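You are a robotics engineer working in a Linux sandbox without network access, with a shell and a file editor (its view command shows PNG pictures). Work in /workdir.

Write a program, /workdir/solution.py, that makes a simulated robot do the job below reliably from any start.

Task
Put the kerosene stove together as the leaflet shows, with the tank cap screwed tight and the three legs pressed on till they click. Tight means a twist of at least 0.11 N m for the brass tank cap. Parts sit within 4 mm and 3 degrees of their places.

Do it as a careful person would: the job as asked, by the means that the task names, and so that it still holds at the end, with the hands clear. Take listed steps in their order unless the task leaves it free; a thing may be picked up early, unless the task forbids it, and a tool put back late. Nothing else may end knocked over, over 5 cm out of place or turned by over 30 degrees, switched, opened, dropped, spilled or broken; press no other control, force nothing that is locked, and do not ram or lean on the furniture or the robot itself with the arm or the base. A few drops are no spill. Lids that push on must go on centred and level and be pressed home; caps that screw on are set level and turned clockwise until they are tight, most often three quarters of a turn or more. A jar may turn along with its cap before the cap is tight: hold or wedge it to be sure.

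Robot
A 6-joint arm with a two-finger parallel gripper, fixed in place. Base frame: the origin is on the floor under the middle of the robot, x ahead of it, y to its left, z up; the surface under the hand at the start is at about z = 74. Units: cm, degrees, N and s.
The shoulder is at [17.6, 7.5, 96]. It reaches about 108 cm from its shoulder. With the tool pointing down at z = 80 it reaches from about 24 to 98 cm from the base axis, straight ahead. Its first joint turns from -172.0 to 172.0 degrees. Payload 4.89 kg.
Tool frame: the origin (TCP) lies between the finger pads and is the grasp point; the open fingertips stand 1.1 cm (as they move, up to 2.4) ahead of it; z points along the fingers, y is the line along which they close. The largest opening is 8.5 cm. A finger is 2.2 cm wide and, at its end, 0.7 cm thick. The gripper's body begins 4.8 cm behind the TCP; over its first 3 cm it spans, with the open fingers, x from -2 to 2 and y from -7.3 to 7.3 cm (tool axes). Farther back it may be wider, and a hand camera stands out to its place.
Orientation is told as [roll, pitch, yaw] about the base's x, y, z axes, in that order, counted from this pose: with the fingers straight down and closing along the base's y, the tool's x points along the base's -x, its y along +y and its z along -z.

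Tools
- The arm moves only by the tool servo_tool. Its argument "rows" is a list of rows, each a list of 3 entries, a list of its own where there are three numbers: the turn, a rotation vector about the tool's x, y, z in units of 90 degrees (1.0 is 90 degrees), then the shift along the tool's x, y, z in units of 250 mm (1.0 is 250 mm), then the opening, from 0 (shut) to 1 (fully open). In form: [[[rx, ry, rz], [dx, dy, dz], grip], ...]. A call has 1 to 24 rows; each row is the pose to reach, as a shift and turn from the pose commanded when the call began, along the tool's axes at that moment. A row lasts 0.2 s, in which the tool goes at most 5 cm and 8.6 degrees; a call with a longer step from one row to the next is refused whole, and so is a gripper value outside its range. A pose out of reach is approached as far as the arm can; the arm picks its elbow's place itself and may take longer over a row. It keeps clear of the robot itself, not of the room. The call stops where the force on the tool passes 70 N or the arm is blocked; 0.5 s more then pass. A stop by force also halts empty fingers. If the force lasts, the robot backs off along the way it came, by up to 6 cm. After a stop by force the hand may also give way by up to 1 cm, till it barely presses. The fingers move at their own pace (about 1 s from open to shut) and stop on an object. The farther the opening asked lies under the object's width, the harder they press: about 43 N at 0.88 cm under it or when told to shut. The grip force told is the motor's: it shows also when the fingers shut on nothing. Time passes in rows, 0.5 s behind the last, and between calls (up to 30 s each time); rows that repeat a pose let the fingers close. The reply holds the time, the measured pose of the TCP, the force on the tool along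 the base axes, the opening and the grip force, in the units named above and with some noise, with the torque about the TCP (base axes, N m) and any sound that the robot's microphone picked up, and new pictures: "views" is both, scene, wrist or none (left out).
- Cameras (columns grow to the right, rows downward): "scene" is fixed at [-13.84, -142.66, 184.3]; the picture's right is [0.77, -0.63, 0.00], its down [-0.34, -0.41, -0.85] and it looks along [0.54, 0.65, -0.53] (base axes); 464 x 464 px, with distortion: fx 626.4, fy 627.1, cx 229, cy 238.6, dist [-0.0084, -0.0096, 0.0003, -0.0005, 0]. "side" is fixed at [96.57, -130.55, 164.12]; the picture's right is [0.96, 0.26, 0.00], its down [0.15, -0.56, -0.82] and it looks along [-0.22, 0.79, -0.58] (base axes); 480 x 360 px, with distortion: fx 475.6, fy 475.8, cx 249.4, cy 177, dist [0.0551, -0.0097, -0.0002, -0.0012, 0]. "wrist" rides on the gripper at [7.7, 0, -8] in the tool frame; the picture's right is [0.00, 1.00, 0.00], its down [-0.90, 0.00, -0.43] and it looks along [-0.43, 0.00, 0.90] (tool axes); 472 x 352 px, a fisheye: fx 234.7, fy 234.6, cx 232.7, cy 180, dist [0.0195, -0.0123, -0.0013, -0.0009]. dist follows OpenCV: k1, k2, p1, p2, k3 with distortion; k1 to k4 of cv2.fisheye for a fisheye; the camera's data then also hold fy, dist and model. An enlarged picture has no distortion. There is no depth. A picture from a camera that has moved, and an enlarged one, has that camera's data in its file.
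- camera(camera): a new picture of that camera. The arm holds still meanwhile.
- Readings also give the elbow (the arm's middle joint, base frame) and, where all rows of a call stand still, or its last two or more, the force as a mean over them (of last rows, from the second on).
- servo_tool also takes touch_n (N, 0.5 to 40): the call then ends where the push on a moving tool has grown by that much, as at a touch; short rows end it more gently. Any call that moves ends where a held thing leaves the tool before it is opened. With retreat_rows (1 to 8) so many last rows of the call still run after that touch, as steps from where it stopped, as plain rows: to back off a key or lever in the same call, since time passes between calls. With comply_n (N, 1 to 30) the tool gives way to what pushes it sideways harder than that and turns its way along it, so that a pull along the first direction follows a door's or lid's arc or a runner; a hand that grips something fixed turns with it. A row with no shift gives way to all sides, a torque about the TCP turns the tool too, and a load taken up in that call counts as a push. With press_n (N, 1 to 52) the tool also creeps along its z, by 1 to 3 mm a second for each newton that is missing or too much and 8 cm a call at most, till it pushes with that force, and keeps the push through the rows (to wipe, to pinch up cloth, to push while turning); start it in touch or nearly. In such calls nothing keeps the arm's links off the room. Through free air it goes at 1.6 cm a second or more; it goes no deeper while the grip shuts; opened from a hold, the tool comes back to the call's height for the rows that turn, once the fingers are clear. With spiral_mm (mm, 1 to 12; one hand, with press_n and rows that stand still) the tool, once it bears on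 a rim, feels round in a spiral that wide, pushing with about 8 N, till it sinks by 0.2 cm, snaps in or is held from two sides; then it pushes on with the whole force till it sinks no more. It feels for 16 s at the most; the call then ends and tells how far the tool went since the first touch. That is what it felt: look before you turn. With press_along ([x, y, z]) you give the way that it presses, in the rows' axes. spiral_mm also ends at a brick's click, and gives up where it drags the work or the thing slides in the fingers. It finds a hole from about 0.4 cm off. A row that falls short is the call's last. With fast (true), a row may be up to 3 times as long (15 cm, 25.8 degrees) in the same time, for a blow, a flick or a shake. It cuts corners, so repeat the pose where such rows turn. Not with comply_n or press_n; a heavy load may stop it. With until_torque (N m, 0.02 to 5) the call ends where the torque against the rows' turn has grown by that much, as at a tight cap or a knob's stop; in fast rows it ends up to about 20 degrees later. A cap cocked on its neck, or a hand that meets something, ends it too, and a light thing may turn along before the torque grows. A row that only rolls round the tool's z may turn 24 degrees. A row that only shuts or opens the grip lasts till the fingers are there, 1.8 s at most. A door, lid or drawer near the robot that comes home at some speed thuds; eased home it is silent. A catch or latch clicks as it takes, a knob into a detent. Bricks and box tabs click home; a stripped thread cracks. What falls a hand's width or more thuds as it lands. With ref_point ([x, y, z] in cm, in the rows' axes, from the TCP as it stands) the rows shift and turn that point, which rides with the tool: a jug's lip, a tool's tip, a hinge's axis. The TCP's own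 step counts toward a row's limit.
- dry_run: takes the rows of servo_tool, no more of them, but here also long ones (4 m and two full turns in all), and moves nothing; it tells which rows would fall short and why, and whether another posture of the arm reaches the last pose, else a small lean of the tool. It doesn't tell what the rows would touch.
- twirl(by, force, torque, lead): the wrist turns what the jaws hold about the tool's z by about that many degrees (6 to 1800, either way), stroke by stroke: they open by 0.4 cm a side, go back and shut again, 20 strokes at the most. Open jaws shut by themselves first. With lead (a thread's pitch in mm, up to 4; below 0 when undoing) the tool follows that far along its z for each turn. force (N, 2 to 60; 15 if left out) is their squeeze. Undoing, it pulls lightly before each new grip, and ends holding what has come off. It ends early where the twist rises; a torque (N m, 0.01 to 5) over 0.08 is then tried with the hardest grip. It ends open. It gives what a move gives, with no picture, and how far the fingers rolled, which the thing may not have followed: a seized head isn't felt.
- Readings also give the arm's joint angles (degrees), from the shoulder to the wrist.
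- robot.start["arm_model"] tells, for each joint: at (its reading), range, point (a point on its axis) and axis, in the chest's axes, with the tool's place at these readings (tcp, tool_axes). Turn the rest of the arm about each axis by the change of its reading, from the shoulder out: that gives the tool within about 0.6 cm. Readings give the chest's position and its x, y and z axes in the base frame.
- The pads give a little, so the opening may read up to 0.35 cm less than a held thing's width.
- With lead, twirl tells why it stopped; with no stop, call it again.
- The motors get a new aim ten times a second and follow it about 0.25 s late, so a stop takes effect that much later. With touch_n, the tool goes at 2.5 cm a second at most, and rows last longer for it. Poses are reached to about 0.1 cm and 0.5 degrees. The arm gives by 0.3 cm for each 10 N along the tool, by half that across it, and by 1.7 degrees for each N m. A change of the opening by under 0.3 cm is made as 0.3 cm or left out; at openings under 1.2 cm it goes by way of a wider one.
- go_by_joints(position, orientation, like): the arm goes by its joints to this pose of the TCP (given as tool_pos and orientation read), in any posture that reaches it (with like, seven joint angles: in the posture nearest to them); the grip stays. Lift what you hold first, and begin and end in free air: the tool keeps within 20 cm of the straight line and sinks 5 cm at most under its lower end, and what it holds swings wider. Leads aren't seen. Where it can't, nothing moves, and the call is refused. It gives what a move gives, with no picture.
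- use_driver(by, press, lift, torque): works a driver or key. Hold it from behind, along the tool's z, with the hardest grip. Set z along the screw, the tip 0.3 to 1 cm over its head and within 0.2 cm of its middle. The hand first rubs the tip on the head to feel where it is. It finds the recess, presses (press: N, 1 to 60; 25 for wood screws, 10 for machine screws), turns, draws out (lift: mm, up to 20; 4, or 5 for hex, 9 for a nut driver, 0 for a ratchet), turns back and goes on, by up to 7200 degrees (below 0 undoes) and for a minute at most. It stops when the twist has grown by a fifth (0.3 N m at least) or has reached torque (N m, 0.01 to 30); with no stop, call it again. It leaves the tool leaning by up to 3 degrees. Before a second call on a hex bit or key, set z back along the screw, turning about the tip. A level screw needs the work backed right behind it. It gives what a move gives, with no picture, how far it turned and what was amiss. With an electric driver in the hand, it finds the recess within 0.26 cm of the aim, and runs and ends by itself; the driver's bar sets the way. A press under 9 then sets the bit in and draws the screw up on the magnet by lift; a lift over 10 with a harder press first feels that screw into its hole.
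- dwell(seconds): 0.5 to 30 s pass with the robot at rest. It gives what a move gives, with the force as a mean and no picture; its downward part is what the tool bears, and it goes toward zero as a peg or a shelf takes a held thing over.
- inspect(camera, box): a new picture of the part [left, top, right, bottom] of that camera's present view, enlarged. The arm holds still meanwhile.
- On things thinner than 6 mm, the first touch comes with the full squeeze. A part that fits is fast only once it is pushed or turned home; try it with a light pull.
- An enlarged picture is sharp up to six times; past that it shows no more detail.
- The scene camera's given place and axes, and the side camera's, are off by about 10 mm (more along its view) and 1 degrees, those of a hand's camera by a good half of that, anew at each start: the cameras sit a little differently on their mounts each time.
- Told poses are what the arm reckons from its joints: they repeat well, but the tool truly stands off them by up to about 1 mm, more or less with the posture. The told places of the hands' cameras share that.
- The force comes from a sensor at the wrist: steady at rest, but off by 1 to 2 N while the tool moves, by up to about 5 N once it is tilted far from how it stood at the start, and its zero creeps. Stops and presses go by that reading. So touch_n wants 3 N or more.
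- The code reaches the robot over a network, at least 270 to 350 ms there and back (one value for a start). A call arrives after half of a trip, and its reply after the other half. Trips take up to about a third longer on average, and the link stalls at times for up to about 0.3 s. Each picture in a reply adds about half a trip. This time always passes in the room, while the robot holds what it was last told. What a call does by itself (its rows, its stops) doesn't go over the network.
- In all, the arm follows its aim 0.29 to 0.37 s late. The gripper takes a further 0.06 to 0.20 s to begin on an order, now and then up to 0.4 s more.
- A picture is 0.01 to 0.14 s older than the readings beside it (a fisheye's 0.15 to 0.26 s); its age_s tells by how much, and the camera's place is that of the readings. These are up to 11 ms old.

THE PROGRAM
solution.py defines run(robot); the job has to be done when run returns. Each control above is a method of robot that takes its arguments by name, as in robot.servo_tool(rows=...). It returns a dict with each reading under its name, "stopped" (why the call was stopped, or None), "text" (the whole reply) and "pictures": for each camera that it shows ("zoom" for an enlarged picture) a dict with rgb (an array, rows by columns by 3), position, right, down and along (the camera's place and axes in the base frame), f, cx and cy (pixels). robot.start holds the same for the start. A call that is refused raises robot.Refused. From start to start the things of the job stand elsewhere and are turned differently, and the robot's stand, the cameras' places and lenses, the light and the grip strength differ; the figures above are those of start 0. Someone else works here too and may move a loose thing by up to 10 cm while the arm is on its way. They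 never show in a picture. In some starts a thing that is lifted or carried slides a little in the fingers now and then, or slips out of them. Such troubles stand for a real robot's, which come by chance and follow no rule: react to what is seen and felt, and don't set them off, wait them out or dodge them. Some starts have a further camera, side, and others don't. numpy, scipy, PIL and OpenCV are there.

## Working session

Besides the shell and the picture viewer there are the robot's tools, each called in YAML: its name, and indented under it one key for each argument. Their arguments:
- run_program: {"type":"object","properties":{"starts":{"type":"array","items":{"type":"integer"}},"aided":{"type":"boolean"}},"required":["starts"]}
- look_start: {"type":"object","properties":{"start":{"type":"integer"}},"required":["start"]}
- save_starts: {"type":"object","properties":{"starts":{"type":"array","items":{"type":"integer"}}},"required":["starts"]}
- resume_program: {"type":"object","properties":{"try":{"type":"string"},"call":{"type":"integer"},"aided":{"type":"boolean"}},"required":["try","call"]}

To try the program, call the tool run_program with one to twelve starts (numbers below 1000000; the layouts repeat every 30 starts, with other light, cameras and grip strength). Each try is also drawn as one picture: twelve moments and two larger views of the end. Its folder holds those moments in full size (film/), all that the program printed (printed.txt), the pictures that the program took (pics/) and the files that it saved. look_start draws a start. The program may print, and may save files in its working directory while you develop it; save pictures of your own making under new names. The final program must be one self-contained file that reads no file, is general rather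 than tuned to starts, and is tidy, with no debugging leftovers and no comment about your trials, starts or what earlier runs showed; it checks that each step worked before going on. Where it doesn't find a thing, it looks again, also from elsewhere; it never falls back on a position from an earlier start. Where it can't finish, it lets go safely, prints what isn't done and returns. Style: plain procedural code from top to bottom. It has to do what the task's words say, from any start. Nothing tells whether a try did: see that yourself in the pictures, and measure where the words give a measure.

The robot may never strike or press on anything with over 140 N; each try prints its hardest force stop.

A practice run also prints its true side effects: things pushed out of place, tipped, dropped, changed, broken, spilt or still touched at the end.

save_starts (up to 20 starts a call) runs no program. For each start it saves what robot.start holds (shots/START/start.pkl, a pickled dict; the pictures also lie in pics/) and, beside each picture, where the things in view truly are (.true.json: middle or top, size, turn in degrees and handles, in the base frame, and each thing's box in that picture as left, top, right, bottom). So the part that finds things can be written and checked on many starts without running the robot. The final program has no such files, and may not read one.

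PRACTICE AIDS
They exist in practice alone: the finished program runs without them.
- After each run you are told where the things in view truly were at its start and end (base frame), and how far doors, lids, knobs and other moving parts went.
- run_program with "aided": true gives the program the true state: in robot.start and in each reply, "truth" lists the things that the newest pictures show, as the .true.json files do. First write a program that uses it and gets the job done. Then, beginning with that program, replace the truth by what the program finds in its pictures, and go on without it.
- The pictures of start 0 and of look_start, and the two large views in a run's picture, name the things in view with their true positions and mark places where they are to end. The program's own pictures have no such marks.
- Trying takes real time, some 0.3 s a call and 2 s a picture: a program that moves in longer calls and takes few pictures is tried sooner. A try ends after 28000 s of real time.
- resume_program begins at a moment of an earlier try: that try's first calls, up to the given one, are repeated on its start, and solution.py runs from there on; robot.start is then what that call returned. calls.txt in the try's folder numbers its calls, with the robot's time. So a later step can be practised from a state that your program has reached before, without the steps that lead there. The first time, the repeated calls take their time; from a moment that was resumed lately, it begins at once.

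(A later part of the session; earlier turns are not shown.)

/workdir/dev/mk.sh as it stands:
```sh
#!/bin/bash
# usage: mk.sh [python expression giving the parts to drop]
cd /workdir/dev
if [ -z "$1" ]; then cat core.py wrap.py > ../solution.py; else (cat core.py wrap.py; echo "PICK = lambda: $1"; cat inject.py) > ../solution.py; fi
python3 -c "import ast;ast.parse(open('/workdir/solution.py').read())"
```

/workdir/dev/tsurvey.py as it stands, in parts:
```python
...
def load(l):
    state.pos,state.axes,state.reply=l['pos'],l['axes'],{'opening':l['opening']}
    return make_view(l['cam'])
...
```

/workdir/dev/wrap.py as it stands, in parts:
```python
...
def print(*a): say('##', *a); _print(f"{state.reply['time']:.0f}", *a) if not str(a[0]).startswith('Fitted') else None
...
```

run_program:
  starts: [114,116,125,103,117,124]

```text
start 114: the program ran to its end; ended at 651 s after 297 calls; force stops 0; side effects: none; picture: runs/041_start114/film.png
truly, at the start (base frame, cm): stove tank middle [66.5, -13.8, 79.1], turned -84.0 degrees; narrow flame sleeve middle [50.7, -46.1, 77.3], turned -64.0 degrees; wide flame sleeve middle [47.4, -66.8, 78.1], turned -71.0 degrees; heat jacket middle [82.3, -64.5, 78.9], turned 122.0 degrees; flame spreader middle [36.5, -22.9, 75.1], turned 4.0 degrees; stove top ring middle [75.8, 27.2, 74.8], turned 171.0 degrees; pan support middle [71.9, -42.8, 75.6], turned 103.0 degrees; brass tank cap middle [41.1, -11.2, 74.7], turned -15.0 degrees; stove leg middle [56.2, 19.1, 82.6], turned -94.0 degrees; stove leg middle [55.9, 13.3, 82.6], turned -94.0 degrees; stove leg middle [55.5, 7.5, 82.6], turned -94.0 degrees; peg board middle [55.9, 13.3, 75.4], turned -94.0 degrees
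truly, at the end (base frame, cm): stove tank middle [66.3, -13.8, 79.1], turned -84.0 degrees; narrow flame sleeve middle [66.4, -13.8, 86.7], turned -5.0 degrees; wide flame sleeve middle [66.3, -13.8, 87.5], turned 4.0 degrees; heat jacket middle [66.4, -13.7, 88.3], turned -110.0 degrees; flame spreader middle [66.3, -13.8, 90.5], turned 60.0 degrees; stove top ring middle [66.3, -13.8, 93.0], turned 155.0 degrees; pan support middle [66.4, -13.8, 94.1], turned 96.0 degrees; brass tank cap middle [56.3, -16.7, 81.2], turned 13.0 degrees; stove leg middle [61.9, -23.7, 86.2], turned -43.0 degrees; stove leg middle [60.0, -5.1, 86.2], turned 136.0 degrees; stove leg middle [77.1, -12.7, 86.2], turned 36.0 degrees; stove leaflet middle [94.9, -15.0, 87.3], turned -90.0 degrees; peg board middle [55.9, 13.3, 75.4], turned -94.0 degrees
85 Again: the cap is no longer where it was seen.
649 The stove is put together.
cpu 51 pics 99 leaflet gap 5.7 616 pan support

start 116: the program ran to its end; ended at 676 s after 295 calls; force stops 0; side effects: none; picture: runs/041_start116/film.png
truly, at the start (base frame, cm): stove tank middle [75.0, 0.0, 79.1], turned -90.0 degrees; narrow flame sleeve middle [57.4, -36.0, 77.3], turned 22.0 degrees; wide flame sleeve middle [54.6, -48.9, 78.1], turned -105.0 degrees; heat jacket middle [97.3, -47.0, 78.9], turned -93.0 degrees; flame spreader middle [51.8, -0.8, 75.1], turned -135.0 degrees; stove top ring middle [84.2, 32.8, 74.8], turned -86.0 degrees; pan support middle [82.5, -24.2, 75.6], turned -50.0 degrees; brass tank cap middle [64.8, 46.1, 74.7], turned 160.0 degrees; stove leg middle [58.7, 30.3, 82.6], turned -105.0 degrees; stove leg middle [57.2, 24.7, 82.6], turned -105.0 degrees; stove leg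 middle [55.8, 19.1, 82.6], turned -105.0 degrees
truly, at the end (base frame, cm): stove tank middle [74.5, -0.1, 79.1], turned -91.0 degrees; narrow flame sleeve middle [74.6, -0.2, 86.7], turned 82.0 degrees; wide flame sleeve middle [74.6, -0.1, 87.5], turned -44.0 degrees; heat jacket middle [74.5, -0.2, 88.3], turned 25.0 degrees; flame spreader middle [74.5, -0.2, 90.5], turned -119.0 degrees; stove top ring middle [74.6, -0.1, 93.0], turned -91.0 degrees; pan support middle [74.6, -0.1, 94.1], turned -1.0 degrees; brass tank cap middle [64.2, -1.7, 81.2], turned 135.0 degrees; stove leg middle [68.9, -9.3, 86.2], turned -59.0 degrees; stove leg middle [69.3, 9.4, 86.2], turned 133.0 degrees; stove leg middle [85.3, -0.3, 86.2], turned -116.0 degrees; stove leaflet middle [106.0, -2.7, 87.3], turned -91.0 degrees
577 Again: the top ring is no longer where it was seen.
673 The stove is put together.
cpu 50 pics 98 leaflet gap 4.2 642 pan support

start 125: the program ran to its end; ended at 680 s after 290 calls; force stops 0; side effects: none; picture: runs/041_start125/film.png
truly, at the start (base frame, cm): stove tank middle [75.0, 0.0, 79.1], turned -90.0 degrees; narrow flame sleeve middle [64.9, -29.0, 77.3], turned -92.0 degrees; wide flame sleeve middle [57.3, -43.3, 78.1], turned 81.0 degrees; heat jacket middle [99.6, -48.2, 78.9], turned -32.0 degrees; flame spreader middle [63.6, -18.2, 75.1], turned -92.0 degrees; stove top ring middle [83.7, 33.5, 74.8], turned -68.0 degrees; pan support middle [84.0, -23.5, 75.6], turned -45.0 degrees; brass tank cap middle [63.2, 41.3, 74.7], turned 81.0 degrees; stove leg middle [62.4, 28.7, 82.6], turned -125.0 degrees; stove leg middle [59.1, 24.0, 82.6], turned -125.0 degrees; stove leg middle [55.8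, 19.2, 82.6], turned -125.0 degrees; peg board middle [59.1, 24.0, 75.4], turned -125.0 degrees
truly, at the end (base frame, cm): stove tank middle [75.1, -0.2, 79.1], turned -89.0 degrees; narrow flame sleeve middle [75.1, -0.3, 86.7], turned -45.0 degrees; wide flame sleeve middle [75.2, -0.3, 87.5], turned 128.0 degrees; heat jacket middle [75.1, -0.3, 88.3], turned 84.0 degrees; flame spreader middle [75.1, -0.3, 90.5], turned -61.0 degrees; stove top ring middle [75.1, -0.3, 93.0], turned -89.0 degrees; pan support middle [75.1, -0.3, 94.1], turned -89.0 degrees; brass tank cap middle [64.9, -2.2, 81.2], turned 56.0 degrees; stove leg middle [69.8, -9.7, 86.2], turned -77.0 degrees; stove leg middle [69.5, 9.0, 86.2], turned 129.0 degrees; stove leg middle [85.9, 0.0, 86.2], turned -119.0 degrees; stove leaflet middle [105.7, -0.1, 87.3], turned -91.0 degrees; peg board middle [59.1, 24.0, 75.4], turned -125.0 degrees
677 The stove is put together.
cpu 48 pics 97 leaflet gap 2.8 644 pan support

start 103: the program ran to its end; ended at 674 s after 296 calls; force stops 0; side effects: none; picture: runs/041_start103/film.png
truly, at the start (base frame, cm): stove tank middle [73.6, -12.4, 79.1], turned -101.0 degrees; narrow flame sleeve middle [41.9, -42.1, 77.3], turned -69.0 degrees; wide flame sleeve middle [50.5, -59.7, 78.1], turned -20.0 degrees; heat jacket middle [71.4, -65.3, 78.9], turned 84.0 degrees; flame spreader middle [49.1, -9.1, 75.1], turned -40.0 degrees; stove top ring middle [77.5, 22.0, 74.8], turned 90.0 degrees; pan support middle [75.8, -40.5, 75.6], turned -66.0 degrees; brass tank cap middle [44.5, 1.9, 74.7], turned 81.0 degrees; stove leg middle [59.5, 18.3, 82.6], turned -90.0 degrees; stove leg middle [59.5, 12.5, 82.6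], turned -90.0 degrees; stove leg middle [59.5, 6.7, 82.6], turned -90.0 degrees; peg board middle [59.5, 12.5, 75.4], turned -90.0 degrees
truly, at the end (base frame, cm): stove tank middle [73.8, -12.5, 79.1], turned -104.0 degrees; narrow flame sleeve middle [73.8, -12.5, 86.7], turned -9.0 degrees; wide flame sleeve middle [73.8, -12.5, 87.5], turned 40.0 degrees; heat jacket middle [73.8, -12.5, 88.3], turned 174.0 degrees; flame spreader middle [73.7, -12.6, 90.5], turned -14.0 degrees; stove top ring middle [73.8, -12.5, 93.1], turned 15.0 degrees; pan support middle [73.8, -12.5, 94.1], turned -15.0 degrees; brass tank cap middle [63.4, -11.7, 81.2], turned 99.0 degrees; stove leg middle [66.3, -20.2, 86.2], turned -44.0 degrees; stove leg middle [70.8, -2.1, 86.2], turned 120.0 degrees; stove leg middle [84.3, -15.1, 86.2], turned 21.0 degrees; stove leaflet middle [100.4, -19.5, 87.3], turned -90.0 degrees; peg board middle [59.5, 12.5, 75.4], turned -90.0 degrees
220 Again: the narrow sleeve is no longer where it was seen.
672 The stove is put together.
cpu 52 pics 97 leaflet gap 6.0 640 pan support

start 117: the program ran to its end; ended at 649 s after 289 calls; force stops 0; side effects: none; picture: runs/041_start117/film.png
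truly, at the start (base frame, cm): stove tank middle [73.9, 1.0, 79.1], turned -94.0 degrees; narrow flame sleeve middle [58.3, -30.8, 77.3], turned 121.0 degrees; wide flame sleeve middle [50.1, -42.9, 78.1], turned 90.0 degrees; heat jacket middle [72.9, -52.0, 78.9], turned 62.0 degrees; flame spreader middle [48.4, -14.1, 75.1], turned 2.0 degrees; stove top ring middle [74.2, 34.3, 74.8], turned 87.0 degrees; pan support middle [79.0, -23.5, 75.6], turned -45.0 degrees; brass tank cap middle [53.7, 33.6, 74.7], turned -119.0 degrees; stove leg middle [47.1, 24.4, 82.6], turned -55.0 degrees; stove leg middle [50.4, 19.6, 82.6], turned -55.0 degrees; stove leg middle [53.8, 14.9, 82.6], turned -55.0 degrees
truly, at the end (base frame, cm): stove tank middle [74.0, 0.7, 79.1], turned -96.0 degrees; narrow flame sleeve middle [74.1, 0.7, 86.7], turned -178.0 degrees; wide flame sleeve middle [74.0, 0.6, 87.5], turned 151.0 degrees; heat jacket middle [74.0, 0.7, 88.3], turned 107.0 degrees; flame spreader middle [74.1, 0.7, 90.5], turned 30.0 degrees; stove top ring middle [74.0, 0.6, 93.0], turned 24.0 degrees; pan support middle [74.0, 0.7, 94.1], turned -6.0 degrees; brass tank cap middle [63.6, 0.0, 81.2], turned -131.0 degrees; stove leg middle [67.6, -8.0, 86.2], turned -15.0 degrees; stove leg middle [69.6, 10.6, 86.2], turned -75.0 degrees; stove leg middle [84.7, -0.4, 86.2], turned 34.0 degrees; stove leaflet middle [100.5, -2.8, 87.3], turned -88.0 degrees
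646 The stove is put together.
cpu 52 pics 95 leaflet gap 3.1 614 pan support

start 124: the program ran to its end; ended at 642 s after 295 calls; force stops 0; side effects: none; picture: runs/041_start124/film.png
truly, at the start (base frame, cm): stove tank middle [70.0, -5.0, 79.1], turned -90.0 degrees; narrow flame sleeve middle [54.6, -31.6, 77.3], turned -8.0 degrees; wide flame sleeve middle [62.0, -53.9, 78.1], turned -160.0 degrees; heat jacket middle [79.1, -51.6, 78.9], turned -108.0 degrees; flame spreader middle [45.8, -4.7, 75.1], turned 34.0 degrees; stove top ring middle [80.7, 27.3, 74.8], turned -80.0 degrees; pan support middle [79.0, -28.5, 75.6], turned -45.0 degrees; brass tank cap middle [52.2, 46.0, 74.7], turned 73.0 degrees; stove leg middle [59.1, 25.3, 82.6], turned -93.0 degrees; stove leg middle [58.8, 19.6, 82.6], turned -93.0 degrees; stove leg middle [58.5, 13.8, 82.6], turned -93.0 degrees; peg board middle [58.8, 19.6, 75.4], turned -93.0 degrees
truly, at the end (base frame, cm): stove tank middle [70.3, -5.8, 79.1], turned -94.0 degrees; narrow flame sleeve middle [70.3, -5.8, 86.7], turned 38.0 degrees; wide flame sleeve middle [70.3, -5.8, 87.5], turned -99.0 degrees; heat jacket middle [70.3, -5.8, 88.3], turned -63.0 degrees; flame spreader middle [70.3, -5.8, 90.5], turned 46.0 degrees; stove top ring middle [70.3, -5.6, 93.0], turned -94.0 degrees; pan support middle [70.3, -5.6, 94.1], turned -4.0 degrees; brass tank cap middle [59.9, -6.9, 81.2], turned 46.0 degrees; stove leg middle [64.3, -14.7, 86.2], turned -52.0 degrees; stove leg middle [65.5, 3.9, 86.2], turned 127.0 degrees; stove leg middle [81.0, -6.5, 86.2], turned -124.0 degrees; stove leaflet middle [101.3, -11.1, 87.3], turned -91.0 degrees; peg board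 middle [58.8, 19.6, 75.4], turned -93.0 degrees
640 The stove is put together.
cpu 51 pics 97 leaflet gap 3.2 611 pan support
```

```bash
cd /workdir/dev && cat inject.py; cp core.py core_final2.py; grep -n "carry" ../runs/041_start114/trace.txt ../runs/041_start116/trace.txt ../runs/041_start125/trace.txt | sed -n '5p;15p;25p'
```

```text
# ======== DROP INJECTION
RNG = np.random.default_rng()
PLAN = {n: RNG.uniform(0.1, 1.0) for n in PICK()}
_follow2 = follow
def follow(stations, **k):
    if sys._getframe(1).f_code.co_name == 'carry': say('  carry', *[np.round(x, 0) for x in stations[::5, :3]])
    if sys._getframe(1).f_code.co_name == 'carry' and sys._getframe(2).f_code.co_name == 'set_on_seat' and state.held.name in PLAN:
        thing = state.held; f = PLAN.pop(thing.name); robot = state.robot; w = state.reply['opening']
        class Slip:
            def servo_tool(self, rows, **o):
                n = max(3, int(f * len(rows))); rows = rows[:n]
                for r in rows[-3:]: r[2] = min(1, (w + 0.8) / FULL_OPENING)
                r = dict(robot.servo_tool(rows=rows + rows[-1:] * 2, **o)); r['stopped'] = 'the held thing left the tool (injected)'
                return r
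        state.robot = Slip()
        try: _follow2(stations, **k)
        finally:
            state.robot = robot; aim_at_present_pose()
            print(f'INJECT {thing.name} f={f:.2f} height {thing.pos[2] - TABLE:.1f} from tank {length((thing.pos - state.things["tank"].pos)[:2]):.1f}')
    return _follow2(stations, **k)
../runs/041_start114/trace.txt:184: 338.8   carry [ 77. -60.  88.] [ 76. -55.  90.] [ 75. -50.  90.] [ 73. -45.  97.] [ 72. -40.  97.] [ 71. -35.  99.] [ 69. -30. 105.] [ 68. -25. 105.] [ 66. -20. 105.]
../runs/041_start116/trace.txt:180: 359.6   carry [ 92. -44.  88.] [ 88. -40.  88.] [ 85. -36.  92.] [ 82. -31.  97.] [ 80. -26.  95.] [ 79. -21.  99.] [ 77. -16. 105.] [ 76. -11. 105.] [ 74.  -6. 105.]
../runs/041_start125/trace.txt:180: 360.7   carry [ 94. -45.  87.] [ 90. -41.  87.] [ 87. -37.  90.] [ 83. -32.  93.] [ 80. -28.  93.] [ 77. -23.  99.] [ 77. -17. 105.] [ 76. -12. 105.] [ 75.  -6. 105.]
```

View /workdir/runs/041_start116/film.png

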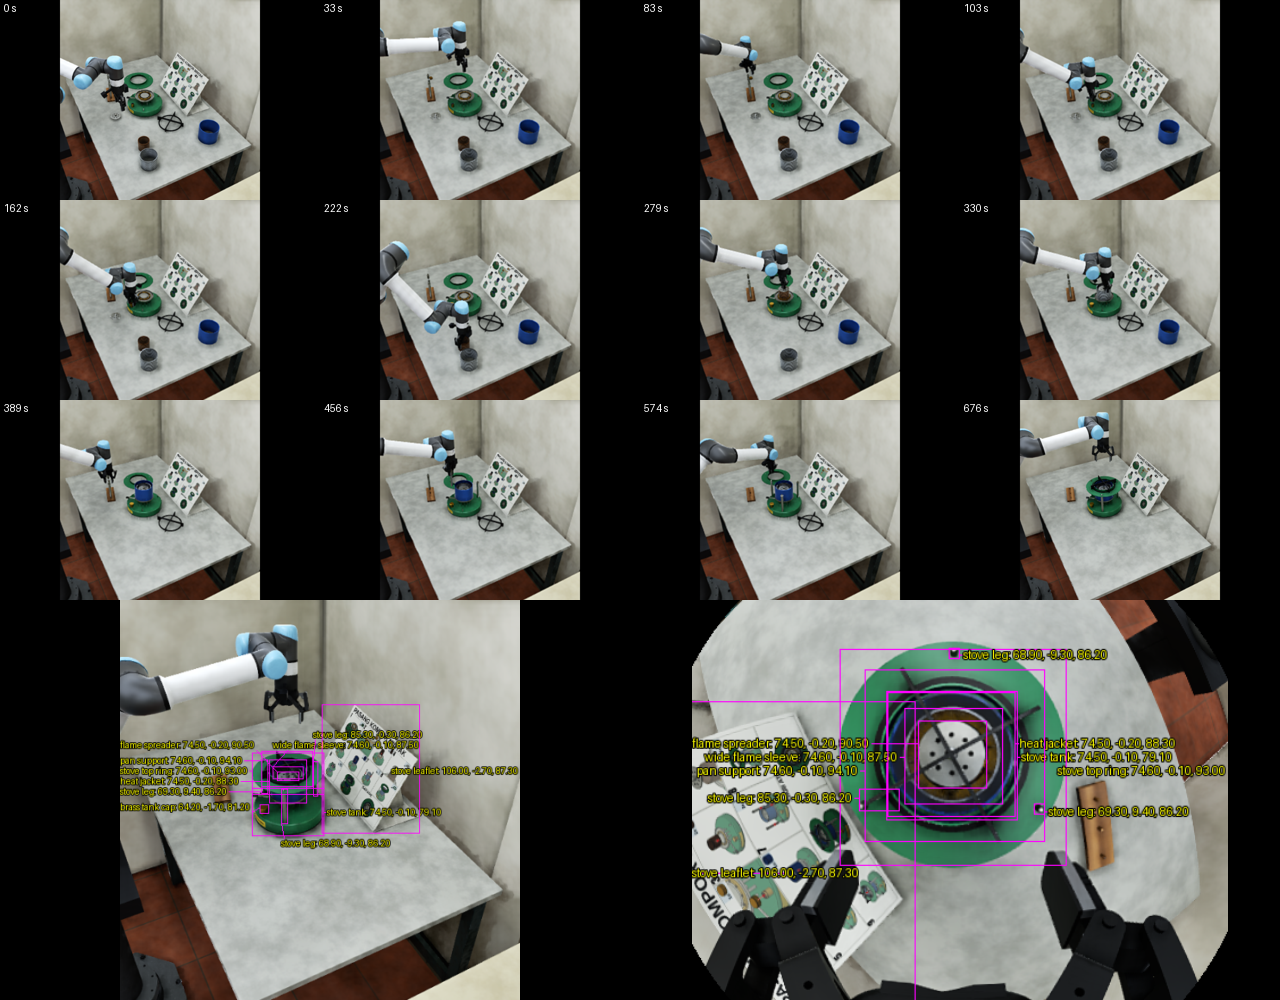

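```bash
cd /workdir/dev && ./mk.sh "[RNG.choice(['cap','narrow sleeve','spreader','wide sleeve']), RNG.choice(['jacket','leg 1','leg 3']), RNG.choice(['top ring','pan support'])]"
```

```text
(no output)
```

run_program:
  starts: [24,26,27,4,14,3]
  aided: true

```text
start 24: the program ran to its end; ended at 935 s after 440 calls; force stops 0; side effects: none; picture: runs/042_start24/film.png
truly, at the start (base frame, cm): stove tank middle [66.5, -13.8, 79.1], turned -84.0 degrees; narrow flame sleeve middle [50.7, -46.1, 77.3], turned -64.0 degrees; wide flame sleeve middle [47.4, -66.8, 78.1], turned -71.0 degrees; heat jacket middle [82.3, -64.5, 78.9], turned 122.0 degrees; flame spreader middle [36.5, -22.9, 75.1], turned 4.0 degrees; stove top ring middle [75.8, 27.2, 74.8], turned 171.0 degrees; pan support middle [71.9, -42.8, 75.6], turned 103.0 degrees; brass tank cap middle [41.1, -11.2, 74.7], turned -15.0 degrees; stove leg middle [56.2, 19.1, 82.6], turned -94.0 degrees; stove leg middle [55.9, 13.3, 82.6], turned -94.0 degrees; stove leg middle [55.5, 7.5, 82.6], turned -94.0 degrees; peg board middle [55.9, 13.3, 75.4], turned -94.0 degrees
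truly, at the end (base frame, cm): stove tank middle [66.5, -13.9, 79.1], turned -85.0 degrees; narrow flame sleeve middle [66.5, -13.9, 86.7], turned -2.0 degrees; wide flame sleeve middle [66.5, -13.9, 87.5], turned -13.0 degrees; heat jacket middle [66.5, -13.8, 88.3], turned -109.0 degrees; flame spreader middle [66.5, -13.8, 90.5], turned 60.0 degrees; stove top ring middle [66.4, -13.8, 93.0], turned 155.0 degrees; pan support middle [66.5, -13.8, 94.1], turned 95.0 degrees; brass tank cap middle [56.4, -16.6, 81.2], turned 16.0 degrees; stove leg middle [61.9, -23.7, 86.2], turned 74.0 degrees; stove leg middle [60.2, -5.1, 86.2], turned 135.0 degrees; stove leg middle [77.2, -12.9, 86.2], turned 36.0 degrees; stove leaflet middle [94.9, -15.0, 87.3], turned -90.0 degrees; peg board middle [55.9, 13.3, 75.4], turned -94.0 degrees
206 INJECT narrow sleeve f=0.53 height 9.0 from tank 18.3
206 Again: the narrow sleeve left the fingers.
320 Again: the wide sleeve left the fingers.
557 INJECT leg 3 f=0.37 height 7.9 from tank 22.7
557 Again: the leg 3 left the fingers.
690 Again: the leg 3 does not sit square in the fingers.
816 INJECT top ring f=0.54 height 17.7 from tank 24.3
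816 Again: the top ring left the fingers.
933 The stove is put together.
cpu 109 pics 163 leaflet gap 2.4 857 top ring

start 26: the program ran to its end; ended at 1069 s after 447 calls; force stops 0; side effects: none; picture: runs/042_start26/film.png
truly, at the start (base frame, cm): stove tank middle [75.0, 0.0, 79.1], turned -90.0 degrees; narrow flame sleeve middle [57.4, -36.0, 77.3], turned 22.0 degrees; wide flame sleeve middle [54.6, -48.9, 78.1], turned -105.0 degrees; heat jacket middle [97.3, -47.0, 78.9], turned -93.0 degrees; flame spreader middle [51.8, -0.8, 75.1], turned -135.0 degrees; stove top ring middle [84.2, 32.8, 74.8], turned -86.0 degrees; pan support middle [82.5, -24.2, 75.6], turned -50.0 degrees; brass tank cap middle [64.8, 46.1, 74.7], turned 160.0 degrees; stove leg middle [58.7, 30.3, 82.6], turned -105.0 degrees; stove leg middle [57.2, 24.7, 82.6], turned -105.0 degrees; stove leg middle [55.8, 19.1, 82.6], turned -105.0 degrees
truly, at the end (base frame, cm): stove tank middle [75.0, -0.4, 79.1], turned -93.0 degrees; narrow flame sleeve middle [75.1, -0.4, 86.7], turned 158.0 degrees; wide flame sleeve middle [75.1, -0.4, 87.5], turned -45.0 degrees; heat jacket middle [75.1, -0.4, 88.3], turned 25.0 degrees; flame spreader middle [75.0, -0.5, 90.5], turned -120.0 degrees; stove top ring middle [84.2, 32.8, 74.8], turned -86.0 degrees; pan support middle [82.5, -24.2, 75.6], turned -50.0 degrees; brass tank cap middle [64.7, -1.6, 81.2], turned 133.0 degrees; stove leg middle [59.1, 5.2, 74.9], turned -163.0 degrees; stove leg middle [70.2, 9.2, 86.2], turned 132.0 degrees; stove leg middle [85.8, -1.1, 86.2], turned -118.0 degrees; peg board middle [57.2, 24.8, 75.4], turned -104.0 degrees
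209 INJECT narrow sleeve f=0.77 height 14.8 from tank 12.4
209 Again: the narrow sleeve left the fingers.
254 Again: the narrow sleeve does not sit square in the fingers.
592 INJECT leg 3 f=0.53 height 12.9 from tank 18.3
592 Again: the leg 3 left the fingers.
650 Again: the leg 3 is no longer where it was seen.
708 Again: the leg 3 is no longer where it was seen.
759 Again: the leg 3 is no longer where it was seen.
810 Again: the leg 3 is no longer where it was seen.
865 Again: the leg 3 is no longer where it was seen.
916 Again: the leg 3 is no longer where it was seen.
959 Again: the leg 3 is no longer where it was seen.
1019 Again: the leg 3 is no longer where it was seen.
1065 Again: the leg 3 is no longer where it was seen.
1065 Stopped: the leg 3 could not be fitted. Not done: leg 3, top ring, pan support
cpu 109 pics 168 leaflet gap 7.1 436 jacket

start 27: the program ran to its end; ended at 660 s after 269 calls; force stops 0; side effects: none; picture: runs/042_start27/film.png
truly, at the start (base frame, cm): stove tank middle [73.9, 1.0, 79.1], turned -94.0 degrees; narrow flame sleeve middle [58.3, -30.8, 77.3], turned 121.0 degrees; wide flame sleeve middle [50.1, -42.9, 78.1], turned 90.0 degrees; heat jacket middle [72.9, -52.0, 78.9], turned 62.0 degrees; flame spreader middle [48.4, -14.1, 75.1], turned 2.0 degrees; stove top ring middle [74.2, 34.3, 74.8], turned 87.0 degrees; pan support middle [79.0, -23.5, 75.6], turned -45.0 degrees; brass tank cap middle [53.7, 33.6, 74.7], turned -119.0 degrees; stove leg middle [47.1, 24.4, 82.6], turned -55.0 degrees; stove leg middle [50.4, 19.6, 82.6], turned -55.0 degrees; stove leg middle [53.8, 14.9, 82.6], turned -55.0 degrees; peg board middle [50.4, 19.6, 75.4], turned -55.0 degrees
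truly, at the end (base frame, cm): stove tank middle [73.8, 0.0, 79.1], turned -101.0 degrees; narrow flame sleeve middle [73.8, 0.0, 86.7], turned -168.0 degrees; wide flame sleeve middle [73.9, 0.0, 87.5], turned 150.0 degrees; heat jacket middle [73.8, -0.1, 88.3], turned 108.0 degrees; flame spreader middle [73.7, 0.0, 90.5], turned 30.0 degrees; stove top ring middle [74.2, 34.3, 74.8], turned 87.0 degrees; pan support middle [79.0, -23.5, 75.6], turned -45.0 degrees; brass tank cap middle [63.4, 0.1, 81.2], turned -140.0 degrees; stove leg middle [47.1, 24.4, 82.6], turned -55.0 degrees; stove leg middle [50.4, 19.6, 82.6], turned -55.0 degrees; stove leg middle [53.7, 14.9, 82.6], turned -54.0 degrees
229 INJECT narrow sleeve f=0.72 height 14.9 from tank 12.2
229 Again: the narrow sleeve left the fingers.
452 INJECT leg 1 f=0.13 height 7.8 from tank 22.0
452 Again: the leg 1 left the fingers.
654 Stopped: the leg 1 is not to be found. Not done: leg 1, leg 2, leg 3, top ring, pan support
cpu 118 pics 117 leaflet gap 11.4 574 None

start 4: the program ran to its end; ended at 817 s after 340 calls; force stops 0; side effects: none; picture: runs/042_start4/film.png
truly, at the start (base frame, cm): stove tank middle [70.0, -5.0, 79.1], turned -90.0 degrees; narrow flame sleeve middle [54.6, -31.6, 77.3], turned -8.0 degrees; wide flame sleeve middle [62.0, -53.9, 78.1], turned -160.0 degrees; heat jacket middle [79.1, -51.6, 78.9], turned -108.0 degrees; flame spreader middle [45.8, -4.7, 75.1], turned 34.0 degrees; stove top ring middle [80.7, 27.3, 74.8], turned -80.0 degrees; pan support middle [79.0, -28.5, 75.6], turned -45.0 degrees; brass tank cap middle [52.2, 46.0, 74.7], turned 73.0 degrees; stove leg middle [59.1, 25.3, 82.6], turned -93.0 degrees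; stove leg middle [58.8, 19.6, 82.6], turned -93.0 degrees; stove leg middle [58.5, 13.8, 82.6], turned -93.0 degrees; peg board middle [58.8, 19.6, 75.4], turned -93.0 degrees
truly, at the end (base frame, cm): stove tank middle [70.2, -5.2, 79.1], turned -92.0 degrees; narrow flame sleeve middle [70.1, -5.2, 86.7], turned 37.0 degrees; wide flame sleeve middle [70.1, -5.3, 87.5], turned -99.0 degrees; heat jacket middle [70.0, -5.2, 88.3], turned -62.0 degrees; flame spreader middle [70.1, -5.2, 90.5], turned 61.0 degrees; stove top ring middle [80.7, 27.3, 74.8], turned -80.0 degrees; pan support middle [79.0, -28.5, 75.6], turned -45.0 degrees; brass tank cap middle [59.9, -6.8, 81.2], turned 47.0 degrees; stove leg middle [62.9, -4.1, 87.5], turned -51.0 degrees; stove leg middle [65.0, 4.3, 86.2], turned 130.0 degrees; stove leg middle [80.9, -5.5, 86.2], turned -121.0 degrees; peg board middle [58.8, 19.6, 75.4], turned -93.0 degrees
259 INJECT spreader f=0.46 height 10.6 from tank 14.9
259 Again: the spreader left the fingers.
316 Again: the spreader does not sit square in the fingers.
654 INJECT leg 3 f=0.33 height 7.9 from tank 24.6
654 Again: the leg 3 left the fingers.
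811 Stopped: the leg 3 is not to be found. Not done: leg 3, top ring, pan support
cpu 119 pics 130 leaflet gap 11.1 546 leg 1

start 14: the program ran to its end; ended at 741 s after 324 calls; force stops 0; side effects: none; picture: runs/042_start14/film.png
truly, at the start (base frame, cm): stove tank middle [66.9, -1.1, 79.1], turned -90.0 degrees; narrow flame sleeve middle [51.8, -28.9, 77.3], turned -173.0 degrees; wide flame sleeve middle [59.0, -55.8, 78.1], turned 6.0 degrees; heat jacket middle [77.6, -53.1, 78.9], turned 74.0 degrees; flame spreader middle [45.5, -7.4, 75.1], turned -13.0 degrees; stove top ring middle [72.9, 37.2, 74.8], turned 7.0 degrees; pan support middle [72.6, -29.3, 75.6], turned -50.0 degrees; brass tank cap middle [42.3, 15.9, 74.7], turned 166.0 degrees; stove leg middle [52.5, 29.6, 82.6], turned -90.0 degrees; stove leg middle [52.5, 23.8, 82.6], turned -90.0 degrees; stove leg middle [52.4, 18.0, 82.6], turned -90.0 degrees; peg board middle [52.5, 23.8, 75.4], turned -90.0 degrees
truly, at the end (base frame, cm): stove tank middle [67.1, -1.8, 79.1], turned -94.0 degrees; narrow flame sleeve middle [67.1, -1.8, 86.7], turned -127.0 degrees; wide flame sleeve middle [67.1, -1.7, 87.5], turned 67.0 degrees; heat jacket middle [67.1, -1.8, 88.3], turned 119.0 degrees; flame spreader middle [67.0, -1.7, 90.5], turned 0.0 degrees; stove top ring middle [72.9, 37.2, 74.8], turned 7.0 degrees; pan support middle [72.6, -29.3, 75.6], turned -50.0 degrees; brass tank cap middle [56.7, -3.0, 81.2], turned -179.0 degrees; stove leg middle [50.6, 6.2, 81.2], turned -68.0 degrees; stove leg middle [62.3, 7.9, 86.2], turned 130.0 degrees; stove leg middle [77.8, -2.5, 86.2], turned -119.0 degrees
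242 INJECT spreader f=0.24 height 9.1 from tank 18.8
242 Again: the spreader left the fingers.
362 Again: the jacket is no longer where it was seen.
549 INJECT leg 3 f=0.64 height 2.4 from tank 18.6
549 Again: the leg 3 left the fingers.
735 Stopped: the leg 3 is not to be found. Not done: leg 3, top ring, pan support
cpu 117 pics 129 leaflet gap 8.0 444 leg 1

start 3: the program ran to its end; ended at 474 s after 194 calls; force stops 0; side effects: none; picture: runs/042_start3/film.png
truly, at the start (base frame, cm): stove tank middle [75.0, 0.0, 79.1], turned -90.0 degrees; narrow flame sleeve middle [66.5, -28.4, 77.3], turned -87.0 degrees; wide flame sleeve middle [55.4, -45.2, 78.1], turned 29.0 degrees; heat jacket middle [83.6, -47.3, 78.9], turned 173.0 degrees; flame spreader middle [47.0, -13.7, 75.1], turned 148.0 degrees; stove top ring middle [84.3, 32.1, 74.8], turned -83.0 degrees; pan support middle [83.2, -25.5, 75.6], turned 100.0 degrees; brass tank cap middle [61.2, 41.6, 74.7], turned -48.0 degrees; stove leg middle [52.0, 28.2, 82.6], turned -73.0 degrees; stove leg middle [53.7, 22.6, 82.6], turned -73.0 degrees; stove leg middle [55.4, 17.1, 82.6], turned -73.0 degrees; peg board middle [53.7, 22.6, 75.4], turned -73.0 degrees
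truly, at the end (base frame, cm): stove tank middle [75.1, -0.9, 79.1], turned -96.0 degrees; narrow flame sleeve middle [75.2, -1.0, 86.7], turned -58.0 degrees; wide flame sleeve middle [75.1, -0.9, 87.5], turned 96.0 degrees; heat jacket middle [75.1, -0.9, 88.3], turned -127.0 degrees; flame spreader middle [75.2, -0.9, 90.5], turned 180.0 degrees; stove top ring middle [84.3, 32.1, 74.8], turned -83.0 degrees; pan support middle [83.2, -25.5, 75.6], turned 100.0 degrees; brass tank cap middle [64.7, -1.7, 81.2], turned -80.0 degrees; stove leg middle [52.0, 28.2, 82.6], turned -73.0 degrees; stove leg middle [53.7, 22.6, 82.6], turned -73.0 degrees; stove leg middle [88.3, 18.2, 75.0], turned 154.0 degrees; stove leaflet middle [106.0, -1.5, 87.3], turned -88.0 degrees; peg board middle [53.7, 22.6, 75.4], turned -73.0 degrees
294 INJECT wide sleeve f=0.35 height 2.5 from tank 30.8
294 Again: the wide sleeve left the fingers.
430 INJECT leg 1 f=0.85 height 11.0 from tank 13.0
430 Again: the leg 1 left the fingers.
471 Stopped: row 1 steps farther than a row can; nothing moved. Not done: leg 1, leg 2, leg 3, top ring, pan support
cpu 45 pics 73 leaflet gap 11.6 465 None
```

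```bash
cd /workdir/runs && for r in 27 14 4; do echo "== $r"; sed -n '/INJECT leg/,$p' 042_start$r/trace.txt | cut -c1-260 | head -32; done
```

```text
== 27
 451.5 ## INJECT leg 1 f=0.13 height 7.8 from tank 22.0
 451.5 ## Again: the leg 1 left the fingers.
 464.4 likely_poses ['leg 1', '', '', ''] -> [(array([78.6 , -2.98, 91.17]), 64), (array([72.8 , -0.47, 94.14]), 67), (array([61.06,  6.26, 81.19]), 28)]
 474.3 examine ['leg 1'] -> ('leg 1', array([81.8 , -3.21, 90.1 ]), 67, 0.0, 'err [ 21.85 -15.89  10.33] true tilt 0')
 484.2 examine ['leg 1'] -> ('leg 1', array([69.48,  0.43, 95.68]), 118, 0.0, 'err [ 22.1  -15.07   9.7 ] true tilt 0')
 494.0 examine ['leg 1'] -> ('leg 1', array([62.08,  6.21, 74.  ]), 0, 0.09, 'err [ 8.38 -8.69 -1.4 ] true tilt 0')
 494.0 best_match [''] -> None
 515.7 likely_poses ['leg 1', '', '', ''] -> [(array([48.29, 18.22, 76.23]), 82), (array([ 55.07, -73.31,  78.87]), 48), (array([111.33,  21.93, 101.15]), 83)]
 549.4 examine ['leg 1'] -> ('leg 1', array([46.17, 22.05, 74.92]), 90, 0.0, 'err [ 3.27 -8.2  -7.68] true tilt 0')
 562.6 examine ['leg 1'] -> ('leg 1', array([ 55.59, -74.12,  74.  ]), 0, 0.06, 'err [  1.89 -89.02  -1.4 ] true tilt 0')
 578.0 examine ['leg 1'] -> ('leg 1', array([119.7 ,  25.97,  74.89]), 90, 0.0, 'err [59.11  8.96 -7.7 ] true tilt 0')
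 578.0 best_match [''] -> None
 601.7 likely_poses ['leg 1', '', '', ''] -> [(array([ 84.29, -75.23,  79.17]), 43), (array([ 83.89, -68.74,  80.22]), 22), (array([ 71.34, -69.53,  77.33]), 65)]
 636.5 examine ['leg 1'] -> ('leg 1', array([ 85.64, -74.75,  74.  ]), 0, 0.19, 'err [ 31.94 -89.65  -1.4 ] true tilt 0')
 645.9 examine ['leg 1'] -> ('leg 1', array([ 83.96, -68.75,  74.  ]), 0, 0.16, 'err [ 30.26 -83.65  -1.4 ] true tilt 0')
 654.1 examine ['leg 1'] -> ('leg 1', array([ 69.75, -61.04,  74.91]), 90, 0.0, 'err [ 18.08 -82.84  -7.69] true tilt 0')
 654.1 best_match [''] -> None
 654.1 ## Stopped: the leg 1 is not to be found. Not done: leg 1, leg 2, leg 3, top ring, pan support
== 14
 549.2 ## INJECT leg 3 f=0.64 height 2.4 from tank 18.6
 549.2 ## Again: the leg 3 left the fingers.
 561.3 likely_poses ['leg 3', '', '', ''] -> [(array([55.22, -2.37, 76.06]), 78), (array([53.68, 24.36, 75.73]), 87), (array([55.78,  3.2 , 76.  ]), 93)]
 571.1 examine ['leg 3'] -> ('leg 3', array([56.74,  4.67, 74.91]), 90, 0.0, 'err [ 6.57 -8.72 -6.29] true tilt 0')
 580.0 examine ['leg 3'] -> ('leg 3', array([54.84, 28.3 , 74.9 ]), 90, 0.0, 'err [ -7.5  13.2 -11.3] true tilt 0')
 591.3 examine ['leg 3'] -> ('leg 3', array([57.87,  6.04, 74.92]), 90, 0.0, 'err [ -5.11  -9.03 -11.28] true tilt 0')
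 591.3 best_match [''] -> None
 615.8 likely_poses ['leg 3', '', '', ''] -> [(array([53.86, 22.73, 75.12]), 87), (array([52.3 , 22.82, 80.22]), 48)]
 646.7 examine ['leg 3'] -> ('leg 3', array([54.84, 28.33, 74.92]), 90, 0.0, 'err [ -7.5   13.23 -11.28] true tilt 0')
 657.2 examine ['leg 3'] -> ('leg 3', array([51.48, 27.66, 85.81]), 142, 0.0, 'err [ 2.59 17.42 -1.1 ] true tilt 0')
 657.2 best_match [''] -> None
 681.3 likely_poses ['leg 3', '', '', ''] -> [(array([53.82, 23.58, 75.62]), 87), (array([ 81.93, -73.36,  80.15]), 25), (array([ 68.71, -74.1 ,  77.4 ]), 112)]
 712.4 examine ['leg 3'] -> ('leg 3', array([54.83, 28.33, 74.9 ]), 90, 0.0, 'err [ -7.5   13.23 -11.3 ] true tilt 0')
 726.9 examine ['leg 3'] -> ('leg 3', array([ 81.73, -73.49,  74.  ]), 0, 0.15, 'err [  3.93 -70.99  -5.  ] true tilt 0')
 735.0 examine ['leg 3'] -> ('leg 3', array([ 69.86, -70.27,  79.81]), 116, 0.0, 'err [ -6.35 -74.03  -9.57] true tilt 0')
 735.0 best_match [''] -> None
 735.0 ## Stopped: the leg 3 is not to be found. Not done: leg 3, top ring, pan support
== 4
 654.1 ## INJECT leg 3 f=0.33 height 7.9 from tank 24.6
 654.1 ## Again: the leg 3 left the fingers.
 666.0 likely_poses ['leg 3', '', '', ''] -> [(array([59.97, 18.18, 75.72]), 90), (array([57.92, -1.95, 77.98]), 58), (array([66.11, -6.62, 80.33]), 50)]
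 676.5 examine ['leg 3'] -> ('leg 3', array([61.43, 24.02, 74.91]), 90, 0.0, 'err [  4.87  -0.27 -23.09] true tilt 2')
 688.5 examine ['leg 3'] -> ('leg 3', array([58.77, -1.77, 74.  ]), 0, 0.18, 'err [  4.47  -0.67 -16.8 ] true tilt 2')
 696.8   move travel p=[66.0, -6.63, 101.16] o=[-0.2, 0.2, -6.5] F=[0.3, 0.0, -0.8] w=8.53 thud None
 696.8 examine ['leg 3'] -> ('leg 3', array([66.11, -6.62, 74.  ]), 0, 0.0, 'err [ 3.21 -2.52 -6.3 ] true tilt 2')
 696.8 best_match [''] -> None
 719.2 likely_poses ['leg 3', '', '', ''] -> [(array([60.  , 17.93, 75.26]), 89)]
 752.1 examine ['leg 3'] -> ('leg 3', array([61.43, 24.  , 74.92]), 90, 0.0, 'err [ -3.93  12.51 -11.28] true tilt 0')
 752.1 best_match [''] -> None
 780.4 likely_poses ['leg 3', '', '', ''] -> [(array([60.16, 19.12, 75.43]), 89)]
 810.8 examine ['leg 3'] -> ('leg 3', array([61.44, 24.04, 74.92]), 90, 0.0, 'err [ -3.93  12.55 -11.28] true tilt 0')
 810.8 best_match [''] -> None
 810.8 ## Stopped: the leg 3 is not to be found. Not done: leg 3, top ring, pan support
```

```bash
cd /workdir/runs && for r in 3 26; do echo "== $r"; sed -n '/INJECT leg/,$p' 042_start$r/trace.txt | cut -c1-260 | head -30; done; tail -3 042_start3/calls.txt | cut -c1-400
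```

```text
== 3
 430.3 ## INJECT leg 1 f=0.85 height 11.0 from tank 13.0
 430.3 ## Again: the leg 1 left the fingers.
 442.7 likely_poses ['leg 1', '', '', ''] -> [(array([88.41, 18.21, 74.9 ]), 90), (array([86.69, 16.36, 79.54]), 38)]
 453.4 examine ['leg 1'] -> ('leg 1', array([86.03, 11.77, 74.92]), 90, 0.41, 'err [ 0.26  0.32 -0.08] true tilt 87')
 453.4 best_match [''] -> ('leg 1', array([86.03, 11.77, 74.92]), 90, 0.41, 'err [ 0.26  0.32 -0.08] true tilt 87')
 461.3   fit follow_stove tank+5 v[71] s=0.80 pos=[75.26 -0.83 74.  ] d=[-0.02  0.    0.  ] tilt=0.0 yaw=-5.4 err [0.16 0.07 0.  ] true tilt 0 
 465.0   fit follow_stove tank+5 v[72] s=0.82 pos=[75.24 -0.79 74.  ] d=[-0.02  0.04  0.  ] tilt=0.0 yaw=-5.5 err [0.14 0.11 0.  ] true tilt 0 
 465.0   fit views_of_stove tank+1 v[71, 72] s=0.68 pos=[75.27 -0.83 74.  ] d=[ 0.03 -0.04  0.  ] tilt=0.0 yaw=-5.5 err [0.17 0.07 0.  ] true tilt 0 
 465.0   fit is_in_place jacket+0 v[71, 72] s=0.81 pos=[75.36 -0.8  83.42] d=[0.09 0.02 0.02] tilt=0.5 yaw=60.0 err [0.22 0.09 0.02] true tilt 0 
 465.0   fit is_in_place jacket+0 v[71, 72] s=0.80 pos=[75.29 -0.82 83.4 ] d=[ 0.02 -0.    0.  ] tilt=0.0 yaw=60.0 err [0.19 0.08 0.  ] true tilt 0 
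 465.0 is_in_place ['jacket', ''] -> True
 465.0   fit is_in_place wide sleeve+0 v[71, 72] s=0.91 pos=[75.27 -0.79 83.48] d=[ 0.01 -0.02  0.08] tilt=0.1 yaw=-30.4 err [0.18 0.12 0.08] true tilt 0 
 465.0   fit is_in_place wide sleeve+0 v[71, 72] s=0.91 pos=[75.29 -0.78 83.4 ] d=[ 0.02 -0.01  0.  ] tilt=0.0 yaw=-30.4 err [0.19 0.12 0.  ] true tilt 0 
 465.0 is_in_place ['wide sleeve', ''] -> True
 465.0   fit is_in_place spreader+0 v[71, 72] s=0.80 pos=[75.35 -0.74 89.3 ] d=[ 0.01 -0.   -0.1 ] tilt=5.0 yaw=44.8 err [ 0.11  0.07 -0.1 ] true tilt 0 
 465.0   fit is_in_place spreader+0 v[71, 72] s=0.84 pos=[75.32 -0.79 89.4 ] d=[-0.02 -0.05  0.  ] tilt=0.0 yaw=44.7 err [0.12 0.11 0.  ] true tilt 0 
 465.0 is_in_place ['spreader', ''] -> True
 465.0 review_stove [] -> None
 465.0 choose_grasp ['leg 1'] -> (array([-1.79, -0.13,  4.74]), array([-110.53,  -35.12,   13.15,    0.  ]), 4.0, 90)
 471.2 ## Stopped: row 1 steps farther than a row can; nothing moved. Not done: leg 1, leg 2, leg 3, top ring, pan support
== 26
 592.2 ## INJECT leg 3 f=0.53 height 12.9 from tank 18.3
 592.2 ## Again: the leg 3 left the fingers.
 604.1 likely_poses ['leg 3', '', '', ''] -> [(array([59.17,  4.23, 79.85]), 31), (array([58.76,  5.78, 74.88]), 89), (array([58.49, 24.52, 75.36]), 90)]
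 614.5 examine ['leg 3'] -> ('leg 3', array([56.49,  6.37, 83.61]), 145, 0.29, 'err [-0.16 -2.17  2.81] true tilt 89')
 624.6 examine ['leg 3'] -> ('leg 3', array([57.36, 12.29, 74.91]), 90, 0.33, 'err [0.04 0.11 0.01] true tilt 89')
 624.6 best_match [''] -> ('leg 3', array([57.36, 12.29, 74.91]), 90, 0.33, 'err [0.04 0.11 0.01] true tilt 89')
 624.6 choose_grasp ['leg 3'] -> (array([-1.76,  0.47,  7.74]), array([-75.72,  36.34,   9.25,  -0.  ]), 2.8, 90)
 644.5   fit confirm leg 3+0 v[97] s=0.41 pos=[57.35 12.14 74.91] d=[-0.02 -0.15  0.  ] tilt=90.0 yaw=-60.9 err [ 0.   -0.04  0.01] true tilt 89 
 647.8   move pick_up p=[59.54, 3.65, 78.08] o=[-0.2, 37.4, -76.0] F=[-1.6, 0.7, 0.7] w=2.8  stopped in row 9: the force on the tool changed by as much a
 649.6 ## Again: the leg 3 is no longer where it was seen.
 664.5 likely_poses ['leg 3', '', '', ''] -> [(array([58.85,  5.76, 74.82]), 89), (array([58.14,  6.81, 79.85]), 32), (array([59.34,  1.88, 79.73]), 34)]
 675.0 examine ['leg 3'] -> ('leg 3', array([57.23, 12.24, 74.91]), 90, 0.34, 'err [-0.07  0.07  0.01] true tilt 89')
 675.0 best_match [''] -> ('leg 3', array([57.23, 12.24, 74.91]), 90, 0.34, 'err [-0.07  0.07  0.01] true tilt 89')
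 682.9   fit follow_stove tank+7 v[105] s=0.76 pos=[74.96 -0.41 74.  ] d=[-0.03  0.06  0.  ] tilt=0.0 yaw=-3.4 err [-0.04 -0.01  0.  ] true tilt 0 
 686.8   fit follow_stove tank+7 v[106] s=0.75 pos=[74.98 -0.39 74.  ] d=[0.01 0.02 0.  ] tilt=0.0 yaw=-3.5 err [-0.02  0.01  0.  ] true tilt 0 
 686.8   fit views_of_stove tank+3 v[105, 106] s=0.64 pos=[74.99 -0.41 74.  ] d=[ 0.01 -0.02  0.  ] tilt=0.0 yaw=-3.4 err [-0.01 -0.01  0.  ] true tilt 0 
 686.8   fit is_in_place jacket+0 v[105, 106] s=0.78 pos=[75.13 -0.31 83.43] d=[0.1  0.02 0.03] tilt=0.7 yaw=117.5 err [-0.02  0.08  0.03] true tilt 0 
 686.8   fit is_in_place jacket+0 v[105, 106] s=0.78 pos=[75.04 -0.33 83.4 ] d=[0. 0. 0.] tilt=0.0 yaw=117.5 err [-0.06  0.07  0.  ] true tilt 0 
 686.8 is_in_place ['jacket', ''] -> True
 686.8   fit is_in_place wide sleeve+0 v[105, 106] s=0.89 pos=[75.03 -0.34 83.49] d=[-0.04  0.02  0.09] tilt=0.4 yaw=60.1 err [-0.05  0.05  0.09] true tilt 0 
 686.8   fit is_in_place wide sleeve+0 v[105, 106] s=0.90 pos=[75.07 -0.36 83.4 ] d=[ 0.   -0.01  0.  ] tilt=0.0 yaw=60.1 err [-0.03  0.04 -0.  ] true tilt 0 
 686.8 is_in_place ['wide sleeve', ''] -> True
 686.8   fit is_in_place spreader+0 v[105, 106] s=0.82 pos=[74.9  -0.48 89.38] d=[-0.07 -0.05 -0.02] tilt=3.4 yaw=15.3 err [-0.04  0.04 -0.02] true tilt 0 
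 686.8   fit is_in_place spreader+0 v[105, 106] s=0.84 pos=[74.93 -0.47 89.4 ] d=[-0.04 -0.03  0.  ] tilt=0.0 yaw=15.4 err [-0.07  0.03 -0.  ] true tilt 0 
 686.8 is_in_place ['spreader', ''] -> True
 686.8 review_stove [] -> None
 686.8 choose_grasp ['leg 3'] -> (array([-1.79, -0.07,  7.74]), array([-75.46,  36.3 ,   9.42,  -0.  ]), 2.8, 90)
 703.4   fit confirm leg 3+0 v[107] s=0.42 pos=[57.53 12.2  74.91] d=[ 0.3  -0.04  0.  ] tilt=90.0 yaw=-79.2 err [ 0.04 -0.02  0.01] true tilt 89 
 706.6   move pick_up p=[59.57, 3.71, 78.05] o=[0.1, 37.5, -75.3] F=[-1.7, 0.8, 1.0] w=2.75  stopped in row 9: the force on the tool changed by as much a
 708.5 ## Again: the leg 3 is no longer where it was seen.
191 465.4 s camera
192 471.2 s servo_tool
193 473.7 s servo_tool
```

```bash
cd /workdir/runs && for d in 0*; do if [ -f $d/printed.txt ] && ! grep -q INJECT $d/printed.txt; then grep -H "left the fingers\|not sit square" $d/printed.txt; fi; done | sed 's#/printed.txt##' | tail -40; python3 - <<'EOF'
import pickle
for r in (27,14,4,26):
    L=pickle.load(open(f'/workdir/runs/042_start{r}/log.pkl','rb'))
    t={27:451,14:549,4:654,26:592}[r]
    print(r,[(i,l['tag'].split()[0][:5]) for i,l in enumerate(L) if l['time']>t][:14])
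EOF
```

```text
021_start19:222 Again: the narrow sleeve left the fingers.
021_start19:326 Again: the wide sleeve left the fingers.
021_start3:267 Again: the spreader left the fingers.
021_start3:329 Again: the wide sleeve left the fingers.
022_start7:269 Again: the spreader left the fingers.
022_start9:270 The hand could not be taken clear: the cap left the fingers.
023_start11:195 retry the jacket left the fingers
023_start16:446 skip cap the cap left the fingers
024_start41:531 Again: the top ring left the fingers.
024_start42:88 Again: the cap left the fingers.
025_start44:598 Again: the pan support left the fingers.
025_start55:616 Again: the top ring does not sit square in the fingers.
027_start69:456 Again: the leg 2 does not sit square in the fingers.
032_start13:295 Again: the spreader does not sit square in the fingers.
033_start17:851 Again: the pan support does not sit square in the fingers.
034_start20:828 Again: the pan support does not sit square in the fingers.
035_start102:94 Again: the cap left the fingers.
035_start102:141 Again: the cap left the fingers.
035_start107:299 Again: the wide sleeve left the fingers.
038_start123:222 Again: the narrow sleeve left the fingers.
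039_start25805:Again: the top ring left the fingers.
039_start25805:Again: the top ring left the fingers.
039_start4712:Again: the cap does not sit square in the fingers.
039_start90210:Again: the wide sleeve left the fingers.
27 [(66, 'looks'), (67, 'looks'), (68, 'looks'), (69, 'exami'), (70, 'g'), (71, 'exami'), (72, 'g'), (73, 'exami'), (74, 'g'), (75, 'exami'), (76, 'g'), (77, 'exami'), (78, 'g'), (79, 'exami')]
14 [(82, 'looks'), (83, 'looks'), (84, 'looks'), (85, 'exami'), (86, 'g'), (87, 'exami'), (88, 'g'), (89, 'exami'), (90, 'g'), (91, 'exami'), (92, 'g'), (93, 'exami'), (94, 'g'), (95, 'exami')]
4 [(95, 'looks'), (96, 'looks'), (97, 'looks'), (98, 'exami'), (99, 'g'), (100, 'exami'), (101, 'g'), (102, 'exami'), (103, 'g'), (104, 'exami'), (105, 'g'), (106, 'exami'), (107, 'g'), (108, 'exami')]
26 [(86, 'looks'), (87, 'looks'), (88, 'looks'), (89, 'exami'), (90, 'g'), (91, 'exami'), (92, 'g'), (93, 'exami'), (94, 'g'), (95, 'exami'), (96, 'g'), (97, 'fit_p'), (98, 'looks'), (99, 'looks')]
```

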